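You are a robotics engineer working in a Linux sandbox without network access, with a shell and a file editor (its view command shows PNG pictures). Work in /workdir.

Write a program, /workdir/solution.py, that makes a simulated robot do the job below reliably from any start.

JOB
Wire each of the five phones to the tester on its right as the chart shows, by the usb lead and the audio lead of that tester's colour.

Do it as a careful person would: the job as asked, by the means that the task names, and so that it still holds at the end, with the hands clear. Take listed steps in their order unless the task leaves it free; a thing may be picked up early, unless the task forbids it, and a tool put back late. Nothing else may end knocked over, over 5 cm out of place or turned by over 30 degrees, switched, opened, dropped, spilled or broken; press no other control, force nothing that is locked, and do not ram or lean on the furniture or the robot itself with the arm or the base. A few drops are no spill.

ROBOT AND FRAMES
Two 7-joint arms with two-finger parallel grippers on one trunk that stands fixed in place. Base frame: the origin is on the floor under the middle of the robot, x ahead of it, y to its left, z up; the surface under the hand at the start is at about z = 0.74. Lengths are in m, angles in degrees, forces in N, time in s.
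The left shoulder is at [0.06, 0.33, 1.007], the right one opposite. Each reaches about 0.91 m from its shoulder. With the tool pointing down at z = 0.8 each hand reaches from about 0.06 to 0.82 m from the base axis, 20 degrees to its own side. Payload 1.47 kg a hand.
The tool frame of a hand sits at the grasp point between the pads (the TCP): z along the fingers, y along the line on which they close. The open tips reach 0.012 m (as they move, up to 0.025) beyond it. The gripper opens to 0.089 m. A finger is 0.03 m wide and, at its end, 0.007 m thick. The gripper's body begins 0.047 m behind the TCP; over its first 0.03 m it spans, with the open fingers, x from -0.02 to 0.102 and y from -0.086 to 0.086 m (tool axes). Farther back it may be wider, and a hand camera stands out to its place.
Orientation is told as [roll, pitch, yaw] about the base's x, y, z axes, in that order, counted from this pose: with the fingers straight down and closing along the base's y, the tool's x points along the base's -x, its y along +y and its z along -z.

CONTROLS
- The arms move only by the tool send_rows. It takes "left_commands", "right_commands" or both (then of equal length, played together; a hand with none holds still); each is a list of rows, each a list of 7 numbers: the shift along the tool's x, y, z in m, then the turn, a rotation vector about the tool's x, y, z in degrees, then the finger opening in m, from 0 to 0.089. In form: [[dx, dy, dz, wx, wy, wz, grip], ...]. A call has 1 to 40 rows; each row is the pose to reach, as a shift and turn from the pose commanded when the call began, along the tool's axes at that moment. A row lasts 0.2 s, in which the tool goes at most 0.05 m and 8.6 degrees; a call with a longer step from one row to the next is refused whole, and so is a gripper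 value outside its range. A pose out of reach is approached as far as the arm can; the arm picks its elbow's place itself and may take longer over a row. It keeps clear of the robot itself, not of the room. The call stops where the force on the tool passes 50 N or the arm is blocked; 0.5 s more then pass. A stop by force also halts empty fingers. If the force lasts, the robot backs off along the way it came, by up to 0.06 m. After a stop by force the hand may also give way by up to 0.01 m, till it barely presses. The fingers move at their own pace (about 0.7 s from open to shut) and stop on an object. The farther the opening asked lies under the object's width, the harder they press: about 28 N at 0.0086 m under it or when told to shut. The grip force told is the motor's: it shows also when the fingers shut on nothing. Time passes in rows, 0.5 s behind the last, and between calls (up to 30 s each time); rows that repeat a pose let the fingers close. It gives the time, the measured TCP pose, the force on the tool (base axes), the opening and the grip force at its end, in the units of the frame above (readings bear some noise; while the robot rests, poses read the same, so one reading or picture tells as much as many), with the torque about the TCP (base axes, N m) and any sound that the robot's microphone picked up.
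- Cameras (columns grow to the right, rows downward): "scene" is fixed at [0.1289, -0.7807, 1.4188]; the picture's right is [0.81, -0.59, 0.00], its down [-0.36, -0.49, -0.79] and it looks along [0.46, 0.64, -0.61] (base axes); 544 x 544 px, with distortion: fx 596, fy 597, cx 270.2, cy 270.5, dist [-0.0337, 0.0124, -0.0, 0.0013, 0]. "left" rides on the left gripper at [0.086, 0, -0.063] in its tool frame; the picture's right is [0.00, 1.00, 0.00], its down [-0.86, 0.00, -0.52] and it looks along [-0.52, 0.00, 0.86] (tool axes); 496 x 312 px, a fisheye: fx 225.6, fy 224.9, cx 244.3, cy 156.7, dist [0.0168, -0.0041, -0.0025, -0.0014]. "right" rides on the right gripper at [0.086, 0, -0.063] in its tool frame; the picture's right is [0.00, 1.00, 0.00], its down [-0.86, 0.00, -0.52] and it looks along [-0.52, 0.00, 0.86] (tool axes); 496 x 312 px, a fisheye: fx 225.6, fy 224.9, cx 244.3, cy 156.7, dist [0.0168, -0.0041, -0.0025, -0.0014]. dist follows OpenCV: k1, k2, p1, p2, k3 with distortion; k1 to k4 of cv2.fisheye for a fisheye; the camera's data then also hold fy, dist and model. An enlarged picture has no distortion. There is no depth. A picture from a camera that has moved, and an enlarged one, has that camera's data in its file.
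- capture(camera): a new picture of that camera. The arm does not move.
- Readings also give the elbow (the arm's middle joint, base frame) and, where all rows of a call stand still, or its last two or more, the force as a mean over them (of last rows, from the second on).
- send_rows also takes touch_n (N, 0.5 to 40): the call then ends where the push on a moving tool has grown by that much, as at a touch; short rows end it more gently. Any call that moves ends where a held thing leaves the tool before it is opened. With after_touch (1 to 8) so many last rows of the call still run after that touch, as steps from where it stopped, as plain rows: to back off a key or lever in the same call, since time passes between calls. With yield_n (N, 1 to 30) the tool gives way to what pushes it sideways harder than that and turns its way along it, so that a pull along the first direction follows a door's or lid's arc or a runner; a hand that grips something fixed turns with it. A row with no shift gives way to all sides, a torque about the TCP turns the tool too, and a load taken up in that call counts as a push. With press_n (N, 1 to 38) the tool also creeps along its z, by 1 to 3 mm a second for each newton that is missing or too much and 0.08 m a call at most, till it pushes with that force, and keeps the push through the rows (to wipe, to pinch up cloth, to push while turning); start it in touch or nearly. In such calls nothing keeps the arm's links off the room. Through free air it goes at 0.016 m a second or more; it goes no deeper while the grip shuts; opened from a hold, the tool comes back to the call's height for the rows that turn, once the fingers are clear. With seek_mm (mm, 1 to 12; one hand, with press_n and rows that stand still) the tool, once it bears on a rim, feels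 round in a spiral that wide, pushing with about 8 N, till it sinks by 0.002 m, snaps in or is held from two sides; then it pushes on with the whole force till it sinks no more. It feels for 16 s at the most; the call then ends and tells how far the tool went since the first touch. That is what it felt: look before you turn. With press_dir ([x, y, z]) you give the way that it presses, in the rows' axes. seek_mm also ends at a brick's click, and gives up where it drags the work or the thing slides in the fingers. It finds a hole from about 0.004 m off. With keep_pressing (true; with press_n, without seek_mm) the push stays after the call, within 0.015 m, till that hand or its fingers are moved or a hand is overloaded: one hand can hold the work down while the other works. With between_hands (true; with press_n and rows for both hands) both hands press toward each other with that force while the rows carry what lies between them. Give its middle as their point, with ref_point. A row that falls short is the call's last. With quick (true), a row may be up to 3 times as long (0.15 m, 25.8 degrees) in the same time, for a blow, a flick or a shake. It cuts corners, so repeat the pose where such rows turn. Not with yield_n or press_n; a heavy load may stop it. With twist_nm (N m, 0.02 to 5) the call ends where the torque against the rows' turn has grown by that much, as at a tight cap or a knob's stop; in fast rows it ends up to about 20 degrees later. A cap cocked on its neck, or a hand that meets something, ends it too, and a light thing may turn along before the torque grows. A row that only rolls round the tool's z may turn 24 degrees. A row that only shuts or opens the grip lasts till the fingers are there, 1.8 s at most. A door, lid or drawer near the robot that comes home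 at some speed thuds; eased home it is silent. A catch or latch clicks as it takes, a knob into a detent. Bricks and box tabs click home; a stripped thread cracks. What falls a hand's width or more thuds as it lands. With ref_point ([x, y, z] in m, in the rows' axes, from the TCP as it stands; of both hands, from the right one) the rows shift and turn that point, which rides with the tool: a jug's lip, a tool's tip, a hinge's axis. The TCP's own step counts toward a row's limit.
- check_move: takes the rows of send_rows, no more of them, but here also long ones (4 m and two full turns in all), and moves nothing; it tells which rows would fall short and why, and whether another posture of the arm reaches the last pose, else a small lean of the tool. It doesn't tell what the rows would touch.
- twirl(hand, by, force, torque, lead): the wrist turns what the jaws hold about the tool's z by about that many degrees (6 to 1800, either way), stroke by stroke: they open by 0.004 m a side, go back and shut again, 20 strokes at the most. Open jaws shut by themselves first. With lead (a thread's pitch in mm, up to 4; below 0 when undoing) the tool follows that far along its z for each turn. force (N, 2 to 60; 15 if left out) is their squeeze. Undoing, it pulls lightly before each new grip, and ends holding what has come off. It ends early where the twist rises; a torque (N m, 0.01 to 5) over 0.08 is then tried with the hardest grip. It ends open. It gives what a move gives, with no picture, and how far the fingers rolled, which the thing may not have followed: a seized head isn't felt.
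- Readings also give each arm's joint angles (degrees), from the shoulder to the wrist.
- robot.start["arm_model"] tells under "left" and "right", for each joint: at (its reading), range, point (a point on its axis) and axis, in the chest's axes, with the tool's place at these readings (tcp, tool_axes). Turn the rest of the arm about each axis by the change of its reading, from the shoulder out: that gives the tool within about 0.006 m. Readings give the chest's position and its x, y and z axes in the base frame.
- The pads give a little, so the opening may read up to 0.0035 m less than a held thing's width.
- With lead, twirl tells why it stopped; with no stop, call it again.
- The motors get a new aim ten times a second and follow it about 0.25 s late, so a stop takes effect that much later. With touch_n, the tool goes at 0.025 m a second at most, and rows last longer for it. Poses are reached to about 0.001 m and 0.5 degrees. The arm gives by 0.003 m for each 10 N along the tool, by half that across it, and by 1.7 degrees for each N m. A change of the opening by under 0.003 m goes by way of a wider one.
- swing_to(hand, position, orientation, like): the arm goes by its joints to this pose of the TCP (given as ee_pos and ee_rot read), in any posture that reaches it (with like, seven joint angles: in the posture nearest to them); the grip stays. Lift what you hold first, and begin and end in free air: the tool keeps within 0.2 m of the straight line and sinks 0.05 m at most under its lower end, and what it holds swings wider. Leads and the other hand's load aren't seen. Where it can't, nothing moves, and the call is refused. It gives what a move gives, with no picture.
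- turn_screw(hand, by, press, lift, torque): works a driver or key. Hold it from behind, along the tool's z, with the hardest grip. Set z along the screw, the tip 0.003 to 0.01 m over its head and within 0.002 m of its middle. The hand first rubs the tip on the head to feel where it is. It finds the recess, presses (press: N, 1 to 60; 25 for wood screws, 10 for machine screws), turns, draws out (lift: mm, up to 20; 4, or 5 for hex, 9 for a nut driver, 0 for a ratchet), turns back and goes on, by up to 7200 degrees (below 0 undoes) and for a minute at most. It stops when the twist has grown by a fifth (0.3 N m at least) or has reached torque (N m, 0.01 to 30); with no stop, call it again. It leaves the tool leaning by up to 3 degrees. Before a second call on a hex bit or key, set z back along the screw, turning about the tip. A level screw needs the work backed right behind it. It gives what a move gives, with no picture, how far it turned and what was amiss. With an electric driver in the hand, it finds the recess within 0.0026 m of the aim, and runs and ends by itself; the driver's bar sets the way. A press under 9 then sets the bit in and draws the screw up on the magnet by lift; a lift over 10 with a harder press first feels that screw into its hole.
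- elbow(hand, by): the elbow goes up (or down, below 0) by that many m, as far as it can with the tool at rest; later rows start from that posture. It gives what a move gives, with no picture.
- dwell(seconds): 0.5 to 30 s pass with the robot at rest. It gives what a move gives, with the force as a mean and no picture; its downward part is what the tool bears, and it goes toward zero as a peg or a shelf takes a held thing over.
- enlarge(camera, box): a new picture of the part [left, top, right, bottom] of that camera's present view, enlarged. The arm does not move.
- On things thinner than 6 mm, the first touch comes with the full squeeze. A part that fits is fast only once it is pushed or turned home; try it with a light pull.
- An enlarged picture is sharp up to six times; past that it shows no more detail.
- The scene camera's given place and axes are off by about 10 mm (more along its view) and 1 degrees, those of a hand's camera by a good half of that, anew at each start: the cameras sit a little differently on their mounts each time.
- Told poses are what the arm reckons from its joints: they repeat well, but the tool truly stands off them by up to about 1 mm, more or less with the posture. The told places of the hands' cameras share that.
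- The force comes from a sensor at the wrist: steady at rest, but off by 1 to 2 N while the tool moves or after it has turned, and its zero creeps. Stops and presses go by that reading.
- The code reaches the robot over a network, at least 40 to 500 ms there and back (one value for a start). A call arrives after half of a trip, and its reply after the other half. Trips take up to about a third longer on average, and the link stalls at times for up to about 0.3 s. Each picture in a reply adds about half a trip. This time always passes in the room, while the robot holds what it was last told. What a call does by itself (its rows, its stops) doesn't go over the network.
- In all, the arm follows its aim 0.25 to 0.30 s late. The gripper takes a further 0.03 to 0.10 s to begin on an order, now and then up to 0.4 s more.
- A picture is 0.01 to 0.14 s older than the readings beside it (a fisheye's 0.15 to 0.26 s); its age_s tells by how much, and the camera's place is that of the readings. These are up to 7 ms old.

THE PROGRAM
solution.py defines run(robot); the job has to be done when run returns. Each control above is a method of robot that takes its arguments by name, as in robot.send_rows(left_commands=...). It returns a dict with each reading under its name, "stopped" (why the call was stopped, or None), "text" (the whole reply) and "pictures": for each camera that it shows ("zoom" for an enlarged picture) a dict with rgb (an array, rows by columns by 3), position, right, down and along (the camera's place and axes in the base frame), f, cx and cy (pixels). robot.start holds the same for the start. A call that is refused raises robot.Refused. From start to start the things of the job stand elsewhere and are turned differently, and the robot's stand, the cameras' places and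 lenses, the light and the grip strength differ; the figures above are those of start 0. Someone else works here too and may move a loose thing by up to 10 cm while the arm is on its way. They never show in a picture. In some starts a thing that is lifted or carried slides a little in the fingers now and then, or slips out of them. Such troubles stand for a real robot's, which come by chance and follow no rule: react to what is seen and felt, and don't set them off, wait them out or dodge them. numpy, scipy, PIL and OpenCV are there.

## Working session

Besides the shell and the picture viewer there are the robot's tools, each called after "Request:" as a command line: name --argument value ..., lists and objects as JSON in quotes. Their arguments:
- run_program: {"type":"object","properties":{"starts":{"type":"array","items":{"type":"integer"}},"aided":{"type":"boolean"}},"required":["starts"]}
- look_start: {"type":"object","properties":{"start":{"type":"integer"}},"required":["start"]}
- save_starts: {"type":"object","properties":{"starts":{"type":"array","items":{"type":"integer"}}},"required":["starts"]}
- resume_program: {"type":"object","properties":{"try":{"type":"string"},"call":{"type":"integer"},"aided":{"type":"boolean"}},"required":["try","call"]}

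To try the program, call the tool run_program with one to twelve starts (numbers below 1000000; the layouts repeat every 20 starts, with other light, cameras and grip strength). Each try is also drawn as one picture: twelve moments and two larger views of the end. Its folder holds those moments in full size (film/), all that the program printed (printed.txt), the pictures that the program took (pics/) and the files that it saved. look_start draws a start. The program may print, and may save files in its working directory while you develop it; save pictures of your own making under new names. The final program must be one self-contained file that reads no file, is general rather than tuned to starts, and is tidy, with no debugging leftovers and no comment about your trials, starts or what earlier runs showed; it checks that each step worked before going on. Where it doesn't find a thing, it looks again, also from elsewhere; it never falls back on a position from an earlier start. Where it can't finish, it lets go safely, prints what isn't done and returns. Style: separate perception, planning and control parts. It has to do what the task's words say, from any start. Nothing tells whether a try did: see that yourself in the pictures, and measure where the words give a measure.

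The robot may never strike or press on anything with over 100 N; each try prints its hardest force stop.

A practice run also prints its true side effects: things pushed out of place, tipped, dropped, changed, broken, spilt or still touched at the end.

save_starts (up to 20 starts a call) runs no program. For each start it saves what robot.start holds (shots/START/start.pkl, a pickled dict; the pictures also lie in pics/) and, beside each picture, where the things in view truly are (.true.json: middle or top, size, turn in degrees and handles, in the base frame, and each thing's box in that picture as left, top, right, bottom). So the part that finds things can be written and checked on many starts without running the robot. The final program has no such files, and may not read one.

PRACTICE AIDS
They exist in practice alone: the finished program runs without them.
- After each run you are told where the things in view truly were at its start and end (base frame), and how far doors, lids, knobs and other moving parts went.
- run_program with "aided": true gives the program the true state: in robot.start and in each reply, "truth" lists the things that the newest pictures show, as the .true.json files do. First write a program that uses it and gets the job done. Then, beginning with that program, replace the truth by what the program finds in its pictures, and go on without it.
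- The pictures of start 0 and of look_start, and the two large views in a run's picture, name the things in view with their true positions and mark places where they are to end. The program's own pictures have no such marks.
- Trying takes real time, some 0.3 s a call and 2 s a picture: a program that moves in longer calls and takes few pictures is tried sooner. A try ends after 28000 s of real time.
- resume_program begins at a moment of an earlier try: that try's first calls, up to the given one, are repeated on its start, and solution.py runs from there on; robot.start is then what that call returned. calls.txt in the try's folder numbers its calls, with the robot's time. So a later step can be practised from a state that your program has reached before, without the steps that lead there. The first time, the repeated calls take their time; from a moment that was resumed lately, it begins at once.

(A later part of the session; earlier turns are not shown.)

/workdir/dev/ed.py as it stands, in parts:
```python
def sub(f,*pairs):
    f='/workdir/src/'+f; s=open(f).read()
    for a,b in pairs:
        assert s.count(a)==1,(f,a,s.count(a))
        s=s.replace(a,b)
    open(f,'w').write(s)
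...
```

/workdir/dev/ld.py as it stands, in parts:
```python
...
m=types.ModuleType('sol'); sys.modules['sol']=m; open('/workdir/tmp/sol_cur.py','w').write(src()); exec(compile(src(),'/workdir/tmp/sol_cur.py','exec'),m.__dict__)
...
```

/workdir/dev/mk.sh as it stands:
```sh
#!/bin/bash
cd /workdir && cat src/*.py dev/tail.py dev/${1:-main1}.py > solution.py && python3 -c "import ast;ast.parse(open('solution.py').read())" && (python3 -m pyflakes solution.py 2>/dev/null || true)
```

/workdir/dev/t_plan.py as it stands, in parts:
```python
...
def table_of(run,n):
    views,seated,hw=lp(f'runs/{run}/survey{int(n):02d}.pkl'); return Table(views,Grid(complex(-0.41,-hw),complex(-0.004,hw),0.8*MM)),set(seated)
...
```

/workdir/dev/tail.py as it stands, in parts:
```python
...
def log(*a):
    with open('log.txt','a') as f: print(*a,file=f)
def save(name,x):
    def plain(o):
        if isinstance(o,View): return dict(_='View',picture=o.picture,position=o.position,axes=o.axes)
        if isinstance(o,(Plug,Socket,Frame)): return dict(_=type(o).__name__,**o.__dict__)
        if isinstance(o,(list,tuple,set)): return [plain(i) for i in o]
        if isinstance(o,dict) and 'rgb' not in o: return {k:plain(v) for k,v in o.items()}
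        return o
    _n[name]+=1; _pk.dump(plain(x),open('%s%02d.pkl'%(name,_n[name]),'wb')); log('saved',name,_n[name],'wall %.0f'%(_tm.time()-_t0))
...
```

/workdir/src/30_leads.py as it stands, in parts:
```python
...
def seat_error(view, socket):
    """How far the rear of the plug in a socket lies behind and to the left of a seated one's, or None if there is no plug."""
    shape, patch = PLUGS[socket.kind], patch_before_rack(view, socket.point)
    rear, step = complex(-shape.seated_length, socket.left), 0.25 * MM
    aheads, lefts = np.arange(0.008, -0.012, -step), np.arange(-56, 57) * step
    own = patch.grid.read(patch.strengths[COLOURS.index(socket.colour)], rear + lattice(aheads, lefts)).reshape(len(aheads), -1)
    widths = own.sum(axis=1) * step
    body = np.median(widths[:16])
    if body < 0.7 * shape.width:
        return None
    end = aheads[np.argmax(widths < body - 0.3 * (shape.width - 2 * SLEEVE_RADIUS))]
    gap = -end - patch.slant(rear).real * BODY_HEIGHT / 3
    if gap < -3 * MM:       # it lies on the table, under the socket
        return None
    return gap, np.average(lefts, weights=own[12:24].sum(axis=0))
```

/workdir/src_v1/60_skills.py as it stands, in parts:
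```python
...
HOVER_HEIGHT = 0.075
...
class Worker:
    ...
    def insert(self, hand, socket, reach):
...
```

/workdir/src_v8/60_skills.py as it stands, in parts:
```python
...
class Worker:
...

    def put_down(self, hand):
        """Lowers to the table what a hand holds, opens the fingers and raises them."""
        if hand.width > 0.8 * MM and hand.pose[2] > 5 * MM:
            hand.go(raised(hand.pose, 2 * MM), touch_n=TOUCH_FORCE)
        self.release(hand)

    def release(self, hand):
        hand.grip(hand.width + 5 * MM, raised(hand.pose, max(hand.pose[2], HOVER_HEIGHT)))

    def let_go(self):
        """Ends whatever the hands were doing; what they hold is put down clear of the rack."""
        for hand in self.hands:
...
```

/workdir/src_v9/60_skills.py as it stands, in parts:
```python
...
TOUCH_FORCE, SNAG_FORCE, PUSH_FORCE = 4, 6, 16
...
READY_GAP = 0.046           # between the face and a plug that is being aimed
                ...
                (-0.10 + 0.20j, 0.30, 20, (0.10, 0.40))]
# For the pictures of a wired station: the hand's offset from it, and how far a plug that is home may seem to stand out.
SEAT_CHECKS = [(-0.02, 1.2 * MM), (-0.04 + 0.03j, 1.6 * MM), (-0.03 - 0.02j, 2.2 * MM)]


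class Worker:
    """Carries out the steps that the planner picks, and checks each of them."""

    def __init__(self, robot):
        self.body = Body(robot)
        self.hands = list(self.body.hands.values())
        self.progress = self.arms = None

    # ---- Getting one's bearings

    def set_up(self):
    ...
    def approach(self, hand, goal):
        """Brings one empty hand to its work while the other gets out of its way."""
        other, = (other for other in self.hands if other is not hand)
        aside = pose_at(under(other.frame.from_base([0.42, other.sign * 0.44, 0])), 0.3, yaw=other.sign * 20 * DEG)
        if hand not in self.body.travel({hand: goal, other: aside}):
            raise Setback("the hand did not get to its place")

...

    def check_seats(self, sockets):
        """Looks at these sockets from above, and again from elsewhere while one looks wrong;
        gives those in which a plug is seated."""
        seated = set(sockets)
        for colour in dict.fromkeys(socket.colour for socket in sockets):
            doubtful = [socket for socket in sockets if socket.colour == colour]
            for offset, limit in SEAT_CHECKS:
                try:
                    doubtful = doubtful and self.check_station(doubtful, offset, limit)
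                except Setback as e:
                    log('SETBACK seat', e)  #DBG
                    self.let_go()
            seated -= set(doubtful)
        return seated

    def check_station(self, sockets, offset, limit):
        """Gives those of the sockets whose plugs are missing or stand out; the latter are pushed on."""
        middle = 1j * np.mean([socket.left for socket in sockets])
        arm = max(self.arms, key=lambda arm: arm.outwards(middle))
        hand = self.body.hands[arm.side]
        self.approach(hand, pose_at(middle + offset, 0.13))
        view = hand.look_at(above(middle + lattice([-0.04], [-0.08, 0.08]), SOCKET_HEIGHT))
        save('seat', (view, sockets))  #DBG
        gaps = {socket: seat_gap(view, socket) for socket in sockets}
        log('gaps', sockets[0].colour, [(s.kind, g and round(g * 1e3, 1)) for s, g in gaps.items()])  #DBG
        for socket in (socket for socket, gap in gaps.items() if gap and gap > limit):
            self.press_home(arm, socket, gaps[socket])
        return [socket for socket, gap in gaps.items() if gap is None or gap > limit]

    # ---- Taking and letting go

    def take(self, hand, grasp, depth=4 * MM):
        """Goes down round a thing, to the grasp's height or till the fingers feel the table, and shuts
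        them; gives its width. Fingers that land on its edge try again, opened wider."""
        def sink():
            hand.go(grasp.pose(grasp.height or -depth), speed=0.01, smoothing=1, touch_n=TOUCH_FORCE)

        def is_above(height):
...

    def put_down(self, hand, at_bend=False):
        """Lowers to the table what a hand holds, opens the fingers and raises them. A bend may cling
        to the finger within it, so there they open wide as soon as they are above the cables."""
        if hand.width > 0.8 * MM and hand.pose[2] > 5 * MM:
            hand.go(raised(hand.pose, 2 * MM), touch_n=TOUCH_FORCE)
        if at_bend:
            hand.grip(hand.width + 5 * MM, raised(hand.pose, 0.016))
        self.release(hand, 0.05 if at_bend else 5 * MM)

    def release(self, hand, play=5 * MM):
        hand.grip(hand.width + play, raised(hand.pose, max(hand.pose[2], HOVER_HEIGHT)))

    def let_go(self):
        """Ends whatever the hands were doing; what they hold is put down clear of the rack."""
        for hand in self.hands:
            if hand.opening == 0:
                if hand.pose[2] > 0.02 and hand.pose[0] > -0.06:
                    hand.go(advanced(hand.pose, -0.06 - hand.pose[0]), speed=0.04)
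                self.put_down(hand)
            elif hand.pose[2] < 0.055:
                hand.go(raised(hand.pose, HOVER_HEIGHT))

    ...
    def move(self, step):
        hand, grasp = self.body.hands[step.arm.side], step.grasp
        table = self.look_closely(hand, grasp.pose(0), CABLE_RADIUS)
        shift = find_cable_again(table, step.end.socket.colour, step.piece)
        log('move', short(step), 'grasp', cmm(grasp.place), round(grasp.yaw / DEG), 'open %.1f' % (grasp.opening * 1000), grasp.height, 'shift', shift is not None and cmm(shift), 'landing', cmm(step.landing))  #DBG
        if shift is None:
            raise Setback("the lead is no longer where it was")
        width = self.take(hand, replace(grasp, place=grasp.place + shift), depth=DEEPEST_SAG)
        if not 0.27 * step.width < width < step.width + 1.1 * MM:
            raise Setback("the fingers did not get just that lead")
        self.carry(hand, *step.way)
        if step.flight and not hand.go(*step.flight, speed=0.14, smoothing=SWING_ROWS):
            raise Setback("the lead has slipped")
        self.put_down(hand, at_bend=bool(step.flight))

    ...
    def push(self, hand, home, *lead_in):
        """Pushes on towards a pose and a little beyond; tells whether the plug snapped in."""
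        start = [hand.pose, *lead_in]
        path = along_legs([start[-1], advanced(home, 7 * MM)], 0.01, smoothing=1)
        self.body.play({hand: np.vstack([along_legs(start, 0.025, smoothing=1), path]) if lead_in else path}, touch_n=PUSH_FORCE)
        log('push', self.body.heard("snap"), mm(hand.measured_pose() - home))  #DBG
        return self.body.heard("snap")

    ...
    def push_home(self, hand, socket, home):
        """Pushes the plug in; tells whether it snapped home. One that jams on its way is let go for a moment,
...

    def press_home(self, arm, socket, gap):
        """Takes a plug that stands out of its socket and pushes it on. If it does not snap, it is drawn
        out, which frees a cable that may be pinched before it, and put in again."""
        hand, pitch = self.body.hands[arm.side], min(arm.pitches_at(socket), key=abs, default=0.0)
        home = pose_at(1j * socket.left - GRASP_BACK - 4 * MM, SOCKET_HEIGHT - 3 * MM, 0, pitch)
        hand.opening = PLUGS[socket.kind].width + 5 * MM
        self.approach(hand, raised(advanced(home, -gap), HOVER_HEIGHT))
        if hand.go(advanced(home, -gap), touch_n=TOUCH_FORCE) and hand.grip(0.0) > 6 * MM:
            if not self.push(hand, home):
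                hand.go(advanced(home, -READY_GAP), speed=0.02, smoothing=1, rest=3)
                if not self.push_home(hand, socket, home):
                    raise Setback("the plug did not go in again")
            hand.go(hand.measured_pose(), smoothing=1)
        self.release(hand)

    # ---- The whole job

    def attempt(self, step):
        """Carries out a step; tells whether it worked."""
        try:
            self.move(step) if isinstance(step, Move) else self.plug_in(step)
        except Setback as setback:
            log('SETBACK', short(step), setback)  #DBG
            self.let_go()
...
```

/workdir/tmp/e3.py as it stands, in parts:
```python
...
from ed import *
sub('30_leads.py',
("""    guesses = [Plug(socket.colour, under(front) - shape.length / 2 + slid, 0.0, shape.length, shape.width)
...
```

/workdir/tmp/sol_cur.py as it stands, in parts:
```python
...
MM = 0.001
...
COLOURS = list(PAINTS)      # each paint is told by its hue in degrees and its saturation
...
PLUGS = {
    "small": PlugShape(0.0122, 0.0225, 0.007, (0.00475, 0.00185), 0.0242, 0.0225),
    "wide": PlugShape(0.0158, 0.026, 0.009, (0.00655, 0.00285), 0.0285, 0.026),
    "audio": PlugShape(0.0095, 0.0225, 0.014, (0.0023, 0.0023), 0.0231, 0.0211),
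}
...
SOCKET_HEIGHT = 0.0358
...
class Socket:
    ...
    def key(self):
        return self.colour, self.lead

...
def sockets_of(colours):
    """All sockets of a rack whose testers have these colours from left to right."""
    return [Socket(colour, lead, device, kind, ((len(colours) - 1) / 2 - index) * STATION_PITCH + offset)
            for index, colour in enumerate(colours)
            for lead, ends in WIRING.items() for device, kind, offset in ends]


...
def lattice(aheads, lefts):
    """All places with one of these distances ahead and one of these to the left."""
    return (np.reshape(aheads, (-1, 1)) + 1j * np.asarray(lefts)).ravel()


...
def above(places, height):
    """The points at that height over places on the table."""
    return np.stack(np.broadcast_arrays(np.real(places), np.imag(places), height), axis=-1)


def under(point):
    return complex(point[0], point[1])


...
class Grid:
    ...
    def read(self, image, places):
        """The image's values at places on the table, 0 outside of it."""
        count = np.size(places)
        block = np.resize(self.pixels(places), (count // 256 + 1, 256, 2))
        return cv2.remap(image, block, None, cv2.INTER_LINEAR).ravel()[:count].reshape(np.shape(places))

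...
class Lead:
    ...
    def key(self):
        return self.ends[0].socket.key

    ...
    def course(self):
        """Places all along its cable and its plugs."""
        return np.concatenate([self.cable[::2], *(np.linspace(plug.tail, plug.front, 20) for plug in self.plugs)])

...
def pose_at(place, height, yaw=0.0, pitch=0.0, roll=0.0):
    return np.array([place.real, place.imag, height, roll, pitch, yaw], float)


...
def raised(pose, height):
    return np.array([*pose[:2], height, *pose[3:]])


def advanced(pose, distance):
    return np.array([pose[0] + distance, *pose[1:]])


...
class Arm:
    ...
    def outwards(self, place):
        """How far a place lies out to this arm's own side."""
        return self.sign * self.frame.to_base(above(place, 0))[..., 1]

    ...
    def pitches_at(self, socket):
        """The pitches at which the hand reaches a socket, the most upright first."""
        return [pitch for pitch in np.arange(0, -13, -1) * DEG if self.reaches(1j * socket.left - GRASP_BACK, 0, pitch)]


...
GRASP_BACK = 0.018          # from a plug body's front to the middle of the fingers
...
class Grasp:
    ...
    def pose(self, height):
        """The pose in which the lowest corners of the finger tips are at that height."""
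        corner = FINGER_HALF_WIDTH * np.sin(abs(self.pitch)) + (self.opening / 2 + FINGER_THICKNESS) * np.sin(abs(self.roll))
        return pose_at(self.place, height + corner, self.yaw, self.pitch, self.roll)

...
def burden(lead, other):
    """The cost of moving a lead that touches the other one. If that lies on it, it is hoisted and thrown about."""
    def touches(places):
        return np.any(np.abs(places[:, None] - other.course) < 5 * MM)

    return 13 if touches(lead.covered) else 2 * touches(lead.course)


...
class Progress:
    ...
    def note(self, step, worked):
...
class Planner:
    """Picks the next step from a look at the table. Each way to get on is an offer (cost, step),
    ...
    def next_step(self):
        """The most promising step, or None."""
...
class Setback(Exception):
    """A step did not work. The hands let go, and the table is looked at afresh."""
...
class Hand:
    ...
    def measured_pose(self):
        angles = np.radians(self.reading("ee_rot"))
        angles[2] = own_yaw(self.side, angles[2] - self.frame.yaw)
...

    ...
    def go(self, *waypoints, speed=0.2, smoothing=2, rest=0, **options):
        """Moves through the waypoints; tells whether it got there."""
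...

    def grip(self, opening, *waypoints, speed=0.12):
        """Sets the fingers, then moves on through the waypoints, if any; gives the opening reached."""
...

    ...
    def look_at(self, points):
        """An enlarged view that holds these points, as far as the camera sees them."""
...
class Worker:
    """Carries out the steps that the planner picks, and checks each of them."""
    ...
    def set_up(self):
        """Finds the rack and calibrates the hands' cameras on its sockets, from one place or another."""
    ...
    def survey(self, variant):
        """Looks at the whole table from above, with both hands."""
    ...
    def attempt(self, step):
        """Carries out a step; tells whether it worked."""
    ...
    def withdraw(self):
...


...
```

View /workdir/tmp/a.png

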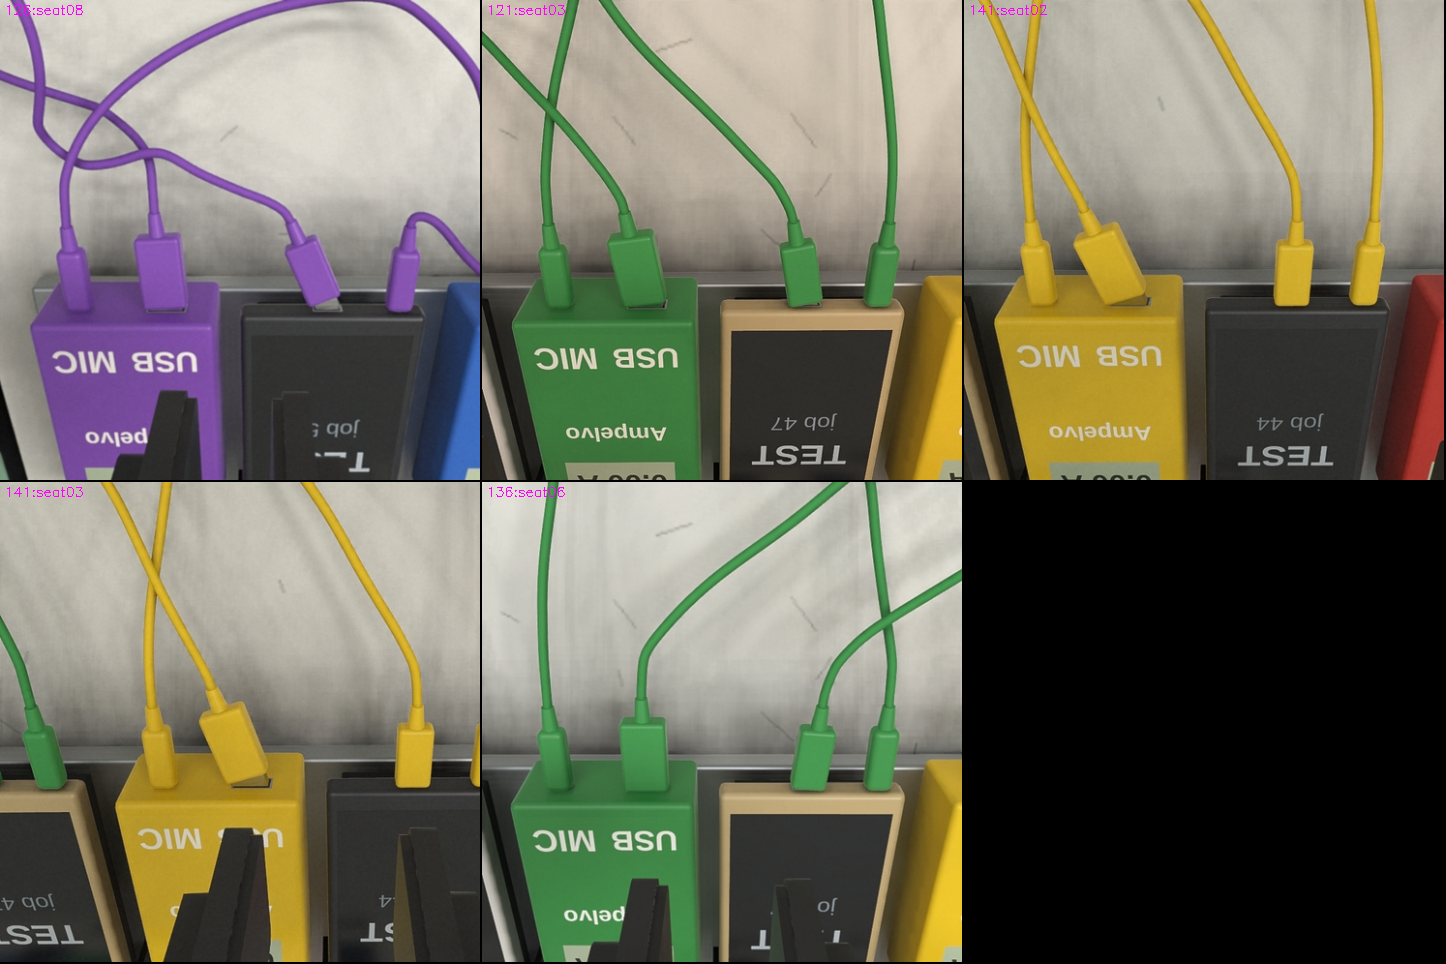

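```bash
cd /workdir && cat dev/main1.py; cat dev/tail.py | head -40; python3 - <<'E'
import sys; sys.path.insert(0,'dev')
from ed import *
sub('30_leads.py',('''    if gap < -3 * MM:       # it lies on the table, under the socket''','''    if gap < -5 * MM:       # it lies on the table, under the socket'''))
s=open('src/60_skills.py').read()
a=s.index('    def check_seats(self, sockets):'); b=s.index('    # ---- Taking and letting go')
s=s[:a]+'''    def check_seats(self, sockets):
        """Gives those of the sockets in which a plug is seated."""
        stations = [[socket for socket in sockets if socket.colour == colour] for colour in COLOURS]
        return {socket for station in stations if station for socket in self.check_station(station)}

    def check_station(self, sockets):
        """Looks at sockets of one station from above, and again from elsewhere while one looks wrong.
        Plugs that stand out or askew are pressed home. Gives the sockets in which one is seated."""
        arm, doubtful = max(self.arms, key=lambda arm: arm.outwards(1j * sockets[0].left)), sockets
        for offset, longest_gap, widest_skew in SEAT_CHECKS:
            try:
                errors = self.look_at_seats(arm, doubtful, offset)
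                doubtful = [socket for socket in doubtful if socket not in errors or errors[socket][0] > longest_gap]
                for socket, (gap, skew) in errors.items():
                    if widest_skew and (gap > longest_gap or abs(skew) > widest_skew):
                        doubtful = sockets
                        self.press_home(arm, socket, max(gap, 0), skew * (abs(skew) > widest_skew))
            except Setback as e:
                log('SETBACK seat', e)  #DBG
                self.let_go()
            if not doubtful:
                break
        return set(sockets) - set(doubtful)

    def look_at_seats(self, arm, sockets, offset):
        """The gap and the skew of the plug in each of the sockets that has one."""
        hand, middle = self.body.hands[arm.side], 1j * np.mean([socket.left for socket in sockets])
        self.approach(hand, pose_at(middle + offset, 0.13))
        view = hand.look_at(above(middle + lattice([-0.04], [-0.08, 0.08]), SOCKET_HEIGHT))
        save('seat', (view, sockets))  #DBG
        log('gaps', sockets[0].colour, [(s.kind, e and '%.1f/%.1f' % (e[0] * 1e3, e[1] * 1e3)) for s in sockets for e in [seat_error(view, s)]])  #DBG
        return {socket: error for socket in sockets if (error := seat_error(view, socket))}

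'''+s[b:]
a=s.index('    def press_home(self, arm, socket, gap):'); b=s.index('    # ---- The whole job')
s=s[:a]+'''    def press_home(self, arm, socket, gap, skew):
        """Takes a plug that is not quite home, lines it up and pushes it on. If one that stood out straight
        does not snap, it is drawn out, which frees a cable that may be pinched before it, and put in again."""
        hand, pitch = self.body.hands[arm.side], min(arm.pitches_at(socket), key=abs, default=0.0)
        home = pose_at(1j * socket.left - GRASP_BACK - 4 * MM, SOCKET_HEIGHT - 3 * MM, 0, pitch)
        round_it = pose_at(under(home) - gap + 0.9j * skew, home[2], 0, pitch)
        hand.opening = PLUGS[socket.kind].width + abs(skew) + 6 * MM
        self.approach(hand, raised(round_it, HOVER_HEIGHT))
        hand.go(round_it, rest=1, touch_n=TOUCH_FORCE)
        if hand.measured_pose()[2] < home[2] + 2 * MM:
            hand.go(advanced(home, -gap), speed=0.02, smoothing=1, touch_n=SNAG_FORCE)
            if hand.grip(0.0) > 6 * MM and not self.push(hand, home) and not skew:
                hand.go(advanced(home, -READY_GAP), speed=0.02, smoothing=1, rest=3)
                if not self.push_home(hand, socket, home):
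                    raise Setback("the plug did not go in again")
            hand.go(hand.measured_pose(), smoothing=1)
        self.release(hand)

'''+s[b:]
a=s.index('    def put_down(self, hand, at_bend=False):'); b=s.index('    def release(self, hand, play')
s=s[:a]+'''    def put_down(self, hand):
        """Lowers to the table what a hand holds, opens the fingers and raises them. A cable may cling
        to a finger, so then they open wider as soon as they are above the other cables."""
        holds_cable = 0.8 * MM < hand.width < 4 * MM
        if hand.width > 0.8 * MM and hand.pose[2] > 7 * MM:
            hand.go(raised(hand.pose, 6 * MM if holds_cable else 2 * MM), touch_n=TOUCH_FORCE)
        if holds_cable:
            hand.grip(hand.width + 5 * MM, raised(hand.pose, max(hand.pose[2], 0.016)))
        self.release(hand, 0.03 if holds_cable else 5 * MM)

'''+s[b:]
s=s.replace("self.put_down(hand, at_bend=bool(step.flight))","self.put_down(hand)")
a=s.index("# For the pictures of a wired station"); b=s.index("\n\nclass Worker")
s=s[:a]+'''# For the pictures of a wired station: the hand's offset from it, and how far a plug that is home may seem to stand out
# and askew. The last look only judges, and mends nothing.
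SEAT_CHECKS = [(-0.02, 1.2 * MM, 1.5 * MM), (-0.04 + 0.03j, 1.6 * MM, 1.8 * MM), (-0.03 - 0.02j, 2.0 * MM, 2.0 * MM),
               (-0.02, 2.2 * MM, None)]
'''+s[b:]
open('src/60_skills.py','w').write(s)
E
```

```text
import os
_run=run
def run(robot):
    try: _run(robot)
    finally:
        L=open('log.txt').read().split('\n')
        print('wall %.0f cpu %.0f'%(_tm.time()-_t0,_tm.process_time()),'moves',sum(l.startswith('move') for l in L),'seeks',sum(l.startswith('seek') for l in L),'setbacks',sum(l.startswith('SETBACK') for l in L))
import pickle as _pk, time as _tm, collections as _co
_n=_co.Counter(); _t0=_tm.time()
np.set_printoptions(suppress=True,precision=4,linewidth=250)
def log(*a):
    with open('log.txt','a') as f: print(*a,file=f)
def save(name,x):
    def plain(o):
        if isinstance(o,View): return dict(_='View',picture=o.picture,position=o.position,axes=o.axes)
        if isinstance(o,(Plug,Socket,Frame)): return dict(_=type(o).__name__,**o.__dict__)
        if isinstance(o,(list,tuple,set)): return [plain(i) for i in o]
        if isinstance(o,dict) and 'rgb' not in o: return {k:plain(v) for k,v in o.items()}
        return o
    _n[name]+=1; _pk.dump(plain(x),open('%s%02d.pkl'%(name,_n[name]),'wb')); log('saved',name,_n[name],'wall %.0f'%(_tm.time()-_t0))
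def mm(p):
    p=np.array(p,float); return '['+' '.join(['%.1f'%(v*1000) for v in p[:3]]+['%.1f'%(v/DEG) for v in p[3:]])+']'
def cmm(c): return '(%.1f,%.1f)'%(c.real*1000,c.imag*1000)
def short(s):
    k=s.end.socket; return k.colour[0]+k.lead[0]+k.device[0]+'/'+s.arm.side[0]+(('r' if s.flight else 'b' if s.width>0.005 else 'P' if s.landing.real<-0.175 else 'c') if isinstance(s,Move) else '')
```

```bash
cd /workdir && cat > dev/main_skew.py <<'E'
def run(robot):
    w=Worker(robot); w.set_up()
    for _ in range(14):
        step=Planner(w.survey(0),w.progress,w.arms).next_step(); w.progress.note(step,w.attempt(step))
        full=[c for c in COLOURS if sum(s.colour==c for s in w.progress.seated)==4]
        if full: break
    st=[s for s in w.progress.sockets if s.colour==full[0]]
    arm=max(w.arms,key=lambda a:a.outwards(1j*st[0].left)); h=w.body.hands[arm.side]
    for k,way,far in [(1,-1,0.022),(0,-1,0.02),(1,1,0.016),(0,1,0.011),(3,-1,0.015)]:
        s=st[k]; h.opening=0.001
        p=pose_at(-0.052+1j*(s.left-way*0.012),0.027)
        w.approach(h,raised(p,HOVER_HEIGHT)); h.go(p,touch_n=4)
        h.go(pose_at(-0.052+1j*(s.left+way*(far-0.008)),0.027),speed=0.02,touch_n=6); h.go(raised(h.pose,HOVER_HEIGHT))
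        log('SKEWED',s.kind,way,far)
        print(s.kind,way,len(w.check_seats(st)),end='; ')
    w.withdraw()
E
cat > dev/t_cov.py <<'E'
# executed moves of covered leads
import sys; sys.path.insert(0,'dev')
from t_plan import *
import re
def one(a):
    run,n,name=a; m.log=lambda *x:0
    t,seated=table_of(run,n); so=sockets_of(COLOURS)
    leads=[l for c in COLOURS for l in t.leads(c,so,seated)]; nm=lambda l:l.key[0][0]+l.key[1][0]
    l=next((l for l in leads if nm(l)==name[:2]),None)
    if l is None: return None
    ov=[o for o in leads if o is not l and burden(l,o)==13]
    if not ov: return None
    return run,n,name,[(nm(o),burden(o,l)) for o in ov],l.course.mean(),l.covered,np.concatenate([o.covered for o in ov])
if __name__=='__main__':
    from multiprocessing import Pool
    jobs=[]
    for d in [d for a in sys.argv[1:] for d in sorted(glob.glob('runs/'+a))]:
        for line in open(d+'/log.txt'):
            if line.startswith('saved survey'): n=int(line.split()[2])
            if line.startswith('move') and line.split()[1][-1] in 'rP': jobs.append((d[5:],n,line.split()[1]))
    R=[r for r in Pool(2).map(one,jobs,chunksize=3) if r]
    pickle.dump(R,open('tmp/cov.pkl','wb')); print(len(jobs))
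    for r in R: print(r[0][9:],*r[1:4],end=' | ')
E
dev/mk.sh main_skew; time python3 dev/t_cov.py '030_*' '029_*'
```

```text
313
140 23 yap/lr [('bu', np.int64(2))] | 141 4 rup/lr [('ga', 13)] | 141 21 pat/rP [('pu', 13)] | 147 1 yup/lP [('ra', 13)] | 147 23 gap/lr [('ru', 13)] | 147 37 rap/lr [('yu', 13)] | 147 38 rap/rr [('yu', 13)] | 149 1 bat/rP [('pu', 13)] | 149 6 pap/rr [('gu', 13)] | 149 7 gup/rr [('pa', 13)] | 149 8 pap/rr [('gu', 13)] | 149 9 gup/lr [('pa', 13)] | 152 26 rap/lr [('yu', 13)] | 121 4 rup/lr [('ga', 13)] | 121 45 bap/rr [('pu', np.int64(2))] | 121 46 bap/rr [('pu', np.int64(2))] | 121 47 bap/rr [('pu', np.int64(2))] | 121 48 bap/rr [('pu', np.int64(2))] | 121 49 bat/rP [('pu', np.int64(2))] | 121 50 pup/rr [('pa', 13)] | 121 53 pap/rr [('bu', np.int64(2))] | 122 18 yap/lr [('bu', 13)] | 125 20 bup/rr [('gu', 13)] | 125 27 gup/rr [('bu', np.int64(2))] | 128 10 rup/lr [('yu', np.int64(2))] | 128 16 yap/lr [('bu', 13)] | 129 18 gup/rr [('pa', 13)] | 129 34 bap/rr [('pu', 13)] | 139 14 gup/rr [('bu', np.int64(2))] | 
real	4m30.842s
user	8m21.861s
sys	0m28.014s
```

Request:
run_program --starts '[139,150,123]'

```text
start 139: the program ran to its end; ended at 461 s after 237 calls; force stops 0; side effects: none; picture: runs/031_start139/film.png
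truly, at the start (base frame, m): red charging lead middle [0.559, 0.168, 0.742]; red small usb plug middle [0.659, 0.175, 0.744], turned -98.0 degrees; red wide usb plug middle [0.652, 0.134, 0.744], turned -98.0 degrees; red audio lead middle [0.57, 0.265, 0.742]; red audio plug middle [0.656, 0.325, 0.744], turned -90.0 degrees; red audio plug middle [0.656, 0.283, 0.744], turned -90.0 degrees; yellow charging lead middle [0.461, 0.287, 0.742]; yellow small usb plug middle [0.553, 0.325, 0.744], turned -79.0 degrees; yellow wide usb plug middle [0.56, 0.284, 0.744], turned -79.0 degrees; yellow audio lead middle [0.55, -0.038, 0.742]; yellow audio plug middle [0.648, -0.005, 0.744], turned -83.0 degrees; yellow audio plug middle [0.653, -0.046, 0.744], turned -83.0 degrees; green charging lead middle [0.467, -0.135, 0.742]; green small usb plug middle [0.567, -0.131, 0.744], turned -100.0 degrees; green wide usb plug middle [0.559, -0.173, 0.744], turned -100.0 degrees; green audio lead middle [0.542, 0.061, 0.742]
truly, at the end (base frame, m): red charging lead middle [0.594, 0.275, 0.76]; red small usb plug middle [0.689, 0.306, 0.776], turned -90.0 degrees; red wide usb plug middle [0.689, 0.247, 0.777], turned -90.0 degrees; red audio lead middle [0.602, 0.259, 0.756]; red audio plug middle [0.693, 0.332, 0.776], turned -89.0 degrees; red audio plug middle [0.693, 0.216, 0.776], turned -91.0 degrees; yellow charging lead middle [0.465, 0.048, 0.742]; yellow small usb plug middle [0.562, 0.075, 0.744], turned -109.0 degrees; yellow wide usb plug middle [0.558, -0.009, 0.747], turned -97.0 degrees; yellow audio lead middle [0.55, -0.038, 0.742]; yellow audio plug middle [0.648, -0.005, 0.744], turned -83.0 degrees; yellow audio plug middle [0.653, -0.046, 0.744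], turned -83.0 degrees; green charging lead middle [0.467, -0.135, 0.742]; green small usb plug middle [0.567, -0.131, 0.744], turned -100.0 degrees; green wide usb plug middle [0.559, -0.173, 0.744], turned -100.0 degrees; green audio lead middle [0.542, 0.061, 0.742]
wide -1 4; small -1 4; wide 1 4; small 1 4; audio -1 4;

start 150: the program ran to its end; ended at 637 s after 323 calls; force stops 0; side effects: none; picture: runs/031_start150/film.png
truly, at the start (base frame, m): red charging lead middle [0.412, 0.151, 0.742]; red small usb plug middle [0.509, 0.175, 0.744], turned -88.0 degrees; red wide usb plug middle [0.51, 0.133, 0.744], turned -88.0 degrees; red audio lead middle [0.506, 0.196, 0.742]; red audio plug middle [0.59, 0.23, 0.744], turned -59.0 degrees; red audio plug middle [0.612, 0.194, 0.744], turned -59.0 degrees; yellow charging lead middle [0.441, 0.313, 0.742]; yellow small usb plug middle [0.535, 0.346, 0.744], turned -82.0 degrees; yellow wide usb plug middle [0.54, 0.305, 0.744], turned -82.0 degrees; yellow audio lead middle [0.474, 0.015, 0.742]; yellow audio plug middle [0.577, 0.018, 0.744], turned -100.0 degrees; yellow audio plug middle [0.57, -0.023, 0.744], turned -100.0 degrees; green charging lead middle [0.492, -0.129, 0.742]; green small usb plug middle [0.59, -0.142, 0.744], turned -109.0 degrees; green wide usb plug middle [0.579, -0.182, 0.744], turned -109.0 degrees; green audio lead middle [0.48, 0.106, 0.742]
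truly, at the end (base frame, m): red charging lead middle [0.412, 0.151, 0.742]; red small usb plug middle [0.509, 0.175, 0.744], turned -88.0 degrees; red wide usb plug middle [0.51, 0.133, 0.744], turned -88.0 degrees; red audio lead middle [0.506, 0.196, 0.742]; red audio plug middle [0.59, 0.23, 0.744], turned -59.0 degrees; red audio plug middle [0.612, 0.194, 0.744], turned -59.0 degrees; yellow charging lead middle [0.441, 0.313, 0.742]; yellow small usb plug middle [0.535, 0.346, 0.744], turned -82.0 degrees; yellow wide usb plug middle [0.54, 0.305, 0.744], turned -82.0 degrees; yellow audio lead middle [0.474, 0.015, 0.742]; yellow audio plug middle [0.577, 0.018, 0.744], turned -100.0 degrees; yellow audio plug middle [0.57, -0.023, 0.744], turned -100.0 degrees; green charging lead middle [0.492, -0.129, 0.742]; green small usb plug middle [0.59, -0.142, 0.744], turned -109.0 degrees; green wide usb plug middle [0.579, -0.182, 0.744], turned -109.0 degrees; green audio lead middle [0.48, 0.106, 0.742]
wide -1 4; small -1 4; wide 1 3; small 1 3; audio -1 3;

start 123: the program ran to its end; ended at 576 s after 284 calls; force stops 0; side effects: none; picture: runs/031_start123/film.png
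truly, at the start (base frame, m): red charging lead middle [0.355, 0.024, 0.742]; red small usb plug middle [0.441, 0.075, 0.744], turned -71.0 degrees; red wide usb plug middle [0.454, 0.035, 0.744], turned -71.0 degrees; red audio lead middle [0.406, 0.132, 0.742]; red audio plug middle [0.509, 0.141, 0.744], turned -97.0 degrees; red audio plug middle [0.504, 0.099, 0.744], turned -97.0 degrees; yellow charging lead middle [0.386, 0.235, 0.742]; yellow small usb plug middle [0.485, 0.248, 0.744], turned -94.0 degrees; yellow wide usb plug middle [0.482, 0.206, 0.744], turned -94.0 degrees; yellow audio lead middle [0.387, -0.119, 0.742]; yellow audio plug middle [0.486, -0.089, 0.744], turned -85.0 degrees; yellow audio plug middle [0.49, -0.13, 0.744], turned -85.0 degrees; green charging lead middle [0.326, -0.273, 0.742]; green small usb plug middle [0.42, -0.239, 0.744], turned -82.0 degrees; green wide usb plug middle [0.426, -0.28, 0.744], turned -82.0 degrees; green audio lead middle [0.362, -0.042, 0.742]
truly, at the end (base frame, m): red charging lead middle [0.439, 0.181, 0.751]; red small usb plug middle [0.53, 0.224, 0.744], turned -87.0 degrees; red wide usb plug middle [0.539, 0.147, 0.777], turned -90.0 degrees; red audio lead middle [0.446, 0.172, 0.759]; red audio plug middle [0.543, 0.232, 0.776], turned -91.0 degrees; red audio plug middle [0.542, 0.115, 0.776], turned -90.0 degrees; yellow charging lead middle [0.23, 0.223, 0.736]; yellow small usb plug middle [0.331, 0.239, 0.744], turned -90.0 degrees; yellow wide usb plug middle [0.323, 0.198, 0.744], turned -92.0 degrees; yellow audio lead middle [0.387, -0.119, 0.742]; yellow audio plug middle [0.486, -0.089, 0.744], turned -85.0 degrees; yellow audio plug middle [0.49, -0.13, 0.744],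 turned -85.0 degrees; green charging lead middle [0.326, -0.273, 0.742]; green small usb plug middle [0.42, -0.239, 0.744], turned -82.0 degrees; green wide usb plug middle [0.426, -0.28, 0.744], turned -82.0 degrees; green audio lead middle [0.362, -0.043, 0.742]
wide -1 4; small -1 2; wide 1 3; small 1 3; audio -1 3;
```

```bash
cd /workdir && for s in 139 150 123; do echo == $s; sed -n '/SKEWED/,$p' runs/031_start$s/log.txt | grep -a 'SKEWED\|^gaps\|^push\|^seek\|SETBACK\|pop' | sed "s/.*pop.*/pop/; s/[(),']//g; s/^gaps [a-z]* //; s/^push \([A-Za-z]*\) \[\([-0-9.]*\).*/push\1\2/" | tr '\n' ' ' | sed 's/SKEWED/\n/g' | cut -c1-520; echo; done
```

```text
== 139

 wide -1 0.022 [small -0.0/0.3 wide 1.0/-6.0 audio -0.0/0.3 audio -0.3/0.0] pushFalse2.8 [small 0.5/0.0 wide -0.2/-0.6 audio 0.2/0.1 audio -0.8/0.1] pop 
 small -1 0.02 [small 7.2/-0.8 wide 0.3/-0.4 audio 0.5/0.2 audio 0.2/0.1] pushFalse-3.4 pushTrue-0.5 [small 1.7/0.9 wide -0.3/-0.5 audio 0.4/0.2 audio -1.1/0.2] pushFalse-0.8 pop pushTrue-1.0 [small 0.8/-0.5 wide 0.4/-0.6 audio -0.2/-0.4 audio 0.3/-0.3] 
 wide 1 0.016 [small 0.7/-0.1 wide 0.8/7.0 audio -0.0/0.0 audio -0.0/-0.2] pushFalse4.0 [small 1.0/0.0 wide -0.5/-0.3 audio 0.5/0.1 audio -0.8/0.2] 
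 small 1 0.011 [small -0.0/4.6 wide -0.2/-0.5 audio 0.2/-0.2 audio -0.0/-0.4] [small 1.2/5.1 wide -0.5/-0.3 audio 0.9/-0.2 audio -1.1/0.1] [small -0.1/4.8 wide -0.1/0.2 audio 0.8/-0.1 audio 0.1/0.1] [small 0.2/4.7 wide -0.2/-0.4 audio 1.0/-0.1 audio -0.0/-0.3] 
 audio -1 0.015 [small 0.5/4.8 wide 0.0/-0.0 audio 1.0/-0.0 audio 1.2/0.7] pushFalse1.4 pushFalse-0.3 pop pushTrue-0.1 [small 0.4/0.0 wide -0.3/-0.4 audio 0.7/-0.1 audio -0.6/0.5] 

== 150

 wide -1 0.022 [small 0.3/0.5 wide -0.1/-6.5 audio 0.1/0.3 audio 0.3/-0.0] [small 0.3/0.2 wide -0.4/-6.5 audio 0.8/-0.1 audio -0.2/-0.3] [small 0.2/0.5 wide 0.0/-6.3 audio -0.6/0.5 audio 0.9/-0.4] [small 0.3/0.6 wide 0.4/-6.2 audio 0.1/0.4 audio 0.8/-0.2] pop 
 small -1 0.02 [small 7.3/-3.9 wide 0.6/-6.2 audio 0.1/0.2 audio 0.6/-0.4] pushFalse1.9 [small 7.6/-4.1 wide -0.1/-0.5 audio 0.8/0.1 audio 0.0/-0.2] [small 4.9/-5.8 wide -0.0/-0.0 audio -0.3/0.4 audio 0.7/-0.2] [small 0.9/-7.0 wide -0.1/-0.2 audio -0.2/0.4 audio 0.6/-0.1] 
 wide 1 0.016 [small 8.6/-4.9 wide 2.1/5.7 audio 0.1/0.2 audio 0.8/-0.3] pushFalse2.0 [small 9.3/-3.8 wide 0.4/-0.6 audio 1.3/0.0 audio 0.3/-0.1] [small 6.0/-5.8 wide 0.0/-0.3 audio -0.3/0.3 audio 0.7/-0.3] [small None wide 0.1/-0.5 audio 0.1/0.3 audio 0.6/-0.3] 
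 small 1 0.011 [small None wide 0.1/-0.8 audio 0.1/0.0 audio 0.6/-0.5] [small None] [small None] [small None] 
 audio -1 0.015 [small None wide -0.1/-0.4 audio 0.1/0.5 audio 1.3/0.3] pushFalse0.4 pop pushTrue0.9 [small None wide 0.1/-0.6 audio 1.0/0.1 audio 0.0/-0.1] [small None] [small None] 

== 123

 wide -1 0.022 [small 0.4/-0.2 wide 1.7/-5.7 audio 0.3/-0.2 audio 0.1/-0.3] pushFalse2.4 [small 0.3/-0.5 wide -0.1/-0.9 audio 0.6/-0.2 audio -0.7/-0.4] pop 
 small -1 0.02 [small 7.9/0.4 wide 0.2/-0.6 audio 0.4/0.1 audio 0.1/-0.2] [small None wide -0.1/-0.7 audio None audio -0.7/-0.2] [small None audio None] [small None audio None] 
 wide 1 0.016 [small None wide 0.4/7.0 audio 8.9/-0.1 audio -0.1/-0.4] pushFalse1.6 pushFalse-8.7 pop pushTrue-8.1 [small None wide 3.1/-1.1 audio None audio -0.7/-0.3] pushFalse1.0 pop pushTrue1.2 [small None wide -0.5/-0.8 audio -0.3/-0.2 audio -0.3/-0.4] [small None] 
 small 1 0.011 [small None wide -0.6/-1.0 audio 9.6/-0.2 audio -0.1/-0.3] pushFalse-9.0 pop pushTrue-8.5 [small None wide -0.6/-1.0 audio 0.6/-0.0 audio -0.7/-0.1] [small None] [small None] 
 audio -1 0.015 [small None wide -0.3/-0.8 audio 9.6/0.1 audio 1.1/0.3] pushFalse-8.3 pop pushTrue-7.6 [small None wide -0.9/-1.0 audio 0.6/0.3 audio 0.1/0.2] [small None] [small None] 
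```

```bash
cd /workdir && ls && wc -l src/*.py && cat dev/mk.sh && cat dev/main_skew.py && grep -n "def " src/60_skills.py
```

```text
dev
pics
runs
shots
solution.py
src
src_v1
src_v2
src_v3
src_v4
src_v5
src_v6
src_v6b
src_v7
src_v8
src_v9
start0
tmp
   150 src/00_head.py
   124 src/10_view.py
   126 src/20_rack.py
   375 src/30_leads.py
   608 src/40_plan.py
   182 src/50_control.py
   410 src/60_skills.py
  1975 total
#!/bin/bash
cd /workdir && cat src/*.py dev/tail.py dev/${1:-main1}.py > solution.py && python3 -c "import ast;ast.parse(open('solution.py').read())" && (python3 -m pyflakes solution.py 2>/dev/null || true)
def run(robot):
    w=Worker(robot); w.set_up()
    for _ in range(14):
        step=Planner(w.survey(0),w.progress,w.arms).next_step(); w.progress.note(step,w.attempt(step))
        full=[c for c in COLOURS if sum(s.colour==c for s in w.progress.seated)==4]
        if full: break
    st=[s for s in w.progress.sockets if s.colour==full[0]]
    arm=max(w.arms,key=lambda a:a.outwards(1j*st[0].left)); h=w.body.hands[arm.side]
    for k,way,far in [(1,-1,0.022),(0,-1,0.02),(1,1,0.016),(0,1,0.011),(3,-1,0.015)]:
        s=st[k]; h.opening=0.001
        p=pose_at(-0.052+1j*(s.left-way*0.012),0.027)
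        w.approach(h,raised(p,HOVER_HEIGHT)); h.go(p,touch_n=4)
        h.go(pose_at(-0.052+1j*(s.left+way*(far-0.008)),0.027),speed=0.02,touch_n=6); h.go(raised(h.pose,HOVER_HEIGHT))
        log('SKEWED',s.kind,way,far)
        print(s.kind,way,len(w.check_seats(st)),end='; ')
    w.withdraw()
31:    def __init__(self, robot):
38:    def set_up(self):
53:    def calibrate_on(self, rack, colours):
76:    def rise(self, goals):
83:    def approach(self, hand, goal):
90:    def survey(self, variant):
105:    def look_closely(self, hand, pose, height, expected=()):
115:    def check_seats(self, sockets):
120:    def check_station(self, sockets):
139:    def look_at_seats(self, arm, sockets, offset):
150:    def take(self, hand, grasp, depth=4 * MM):
153:        def sink():
156:        def is_above(height):
169:    def come_down(self, hand, grasp):
176:    def part_cables(self, hand, grasp):
189:    def carry(self, hand, *waypoints):
199:    def put_down(self, hand):
209:    def release(self, hand, play=5 * MM):
212:    def let_go(self):
224:    def move(self, step):
241:    def plug_in(self, step):
256:    def take_plug(self, hand, step):
287:    def tip_over(self, hand, place, way):
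293:    def aim(self, hand, socket, reach):
313:    def push(self, hand, home, *lead_in):
321:    def seek(self, hand, home):
329:    def push_home(self, hand, socket, home):
345:    def press_home(self, arm, socket, gap, skew):
365:    def attempt(self, step):
375:    def work(self):
394:    def withdraw(self):
400:def run(robot):
```

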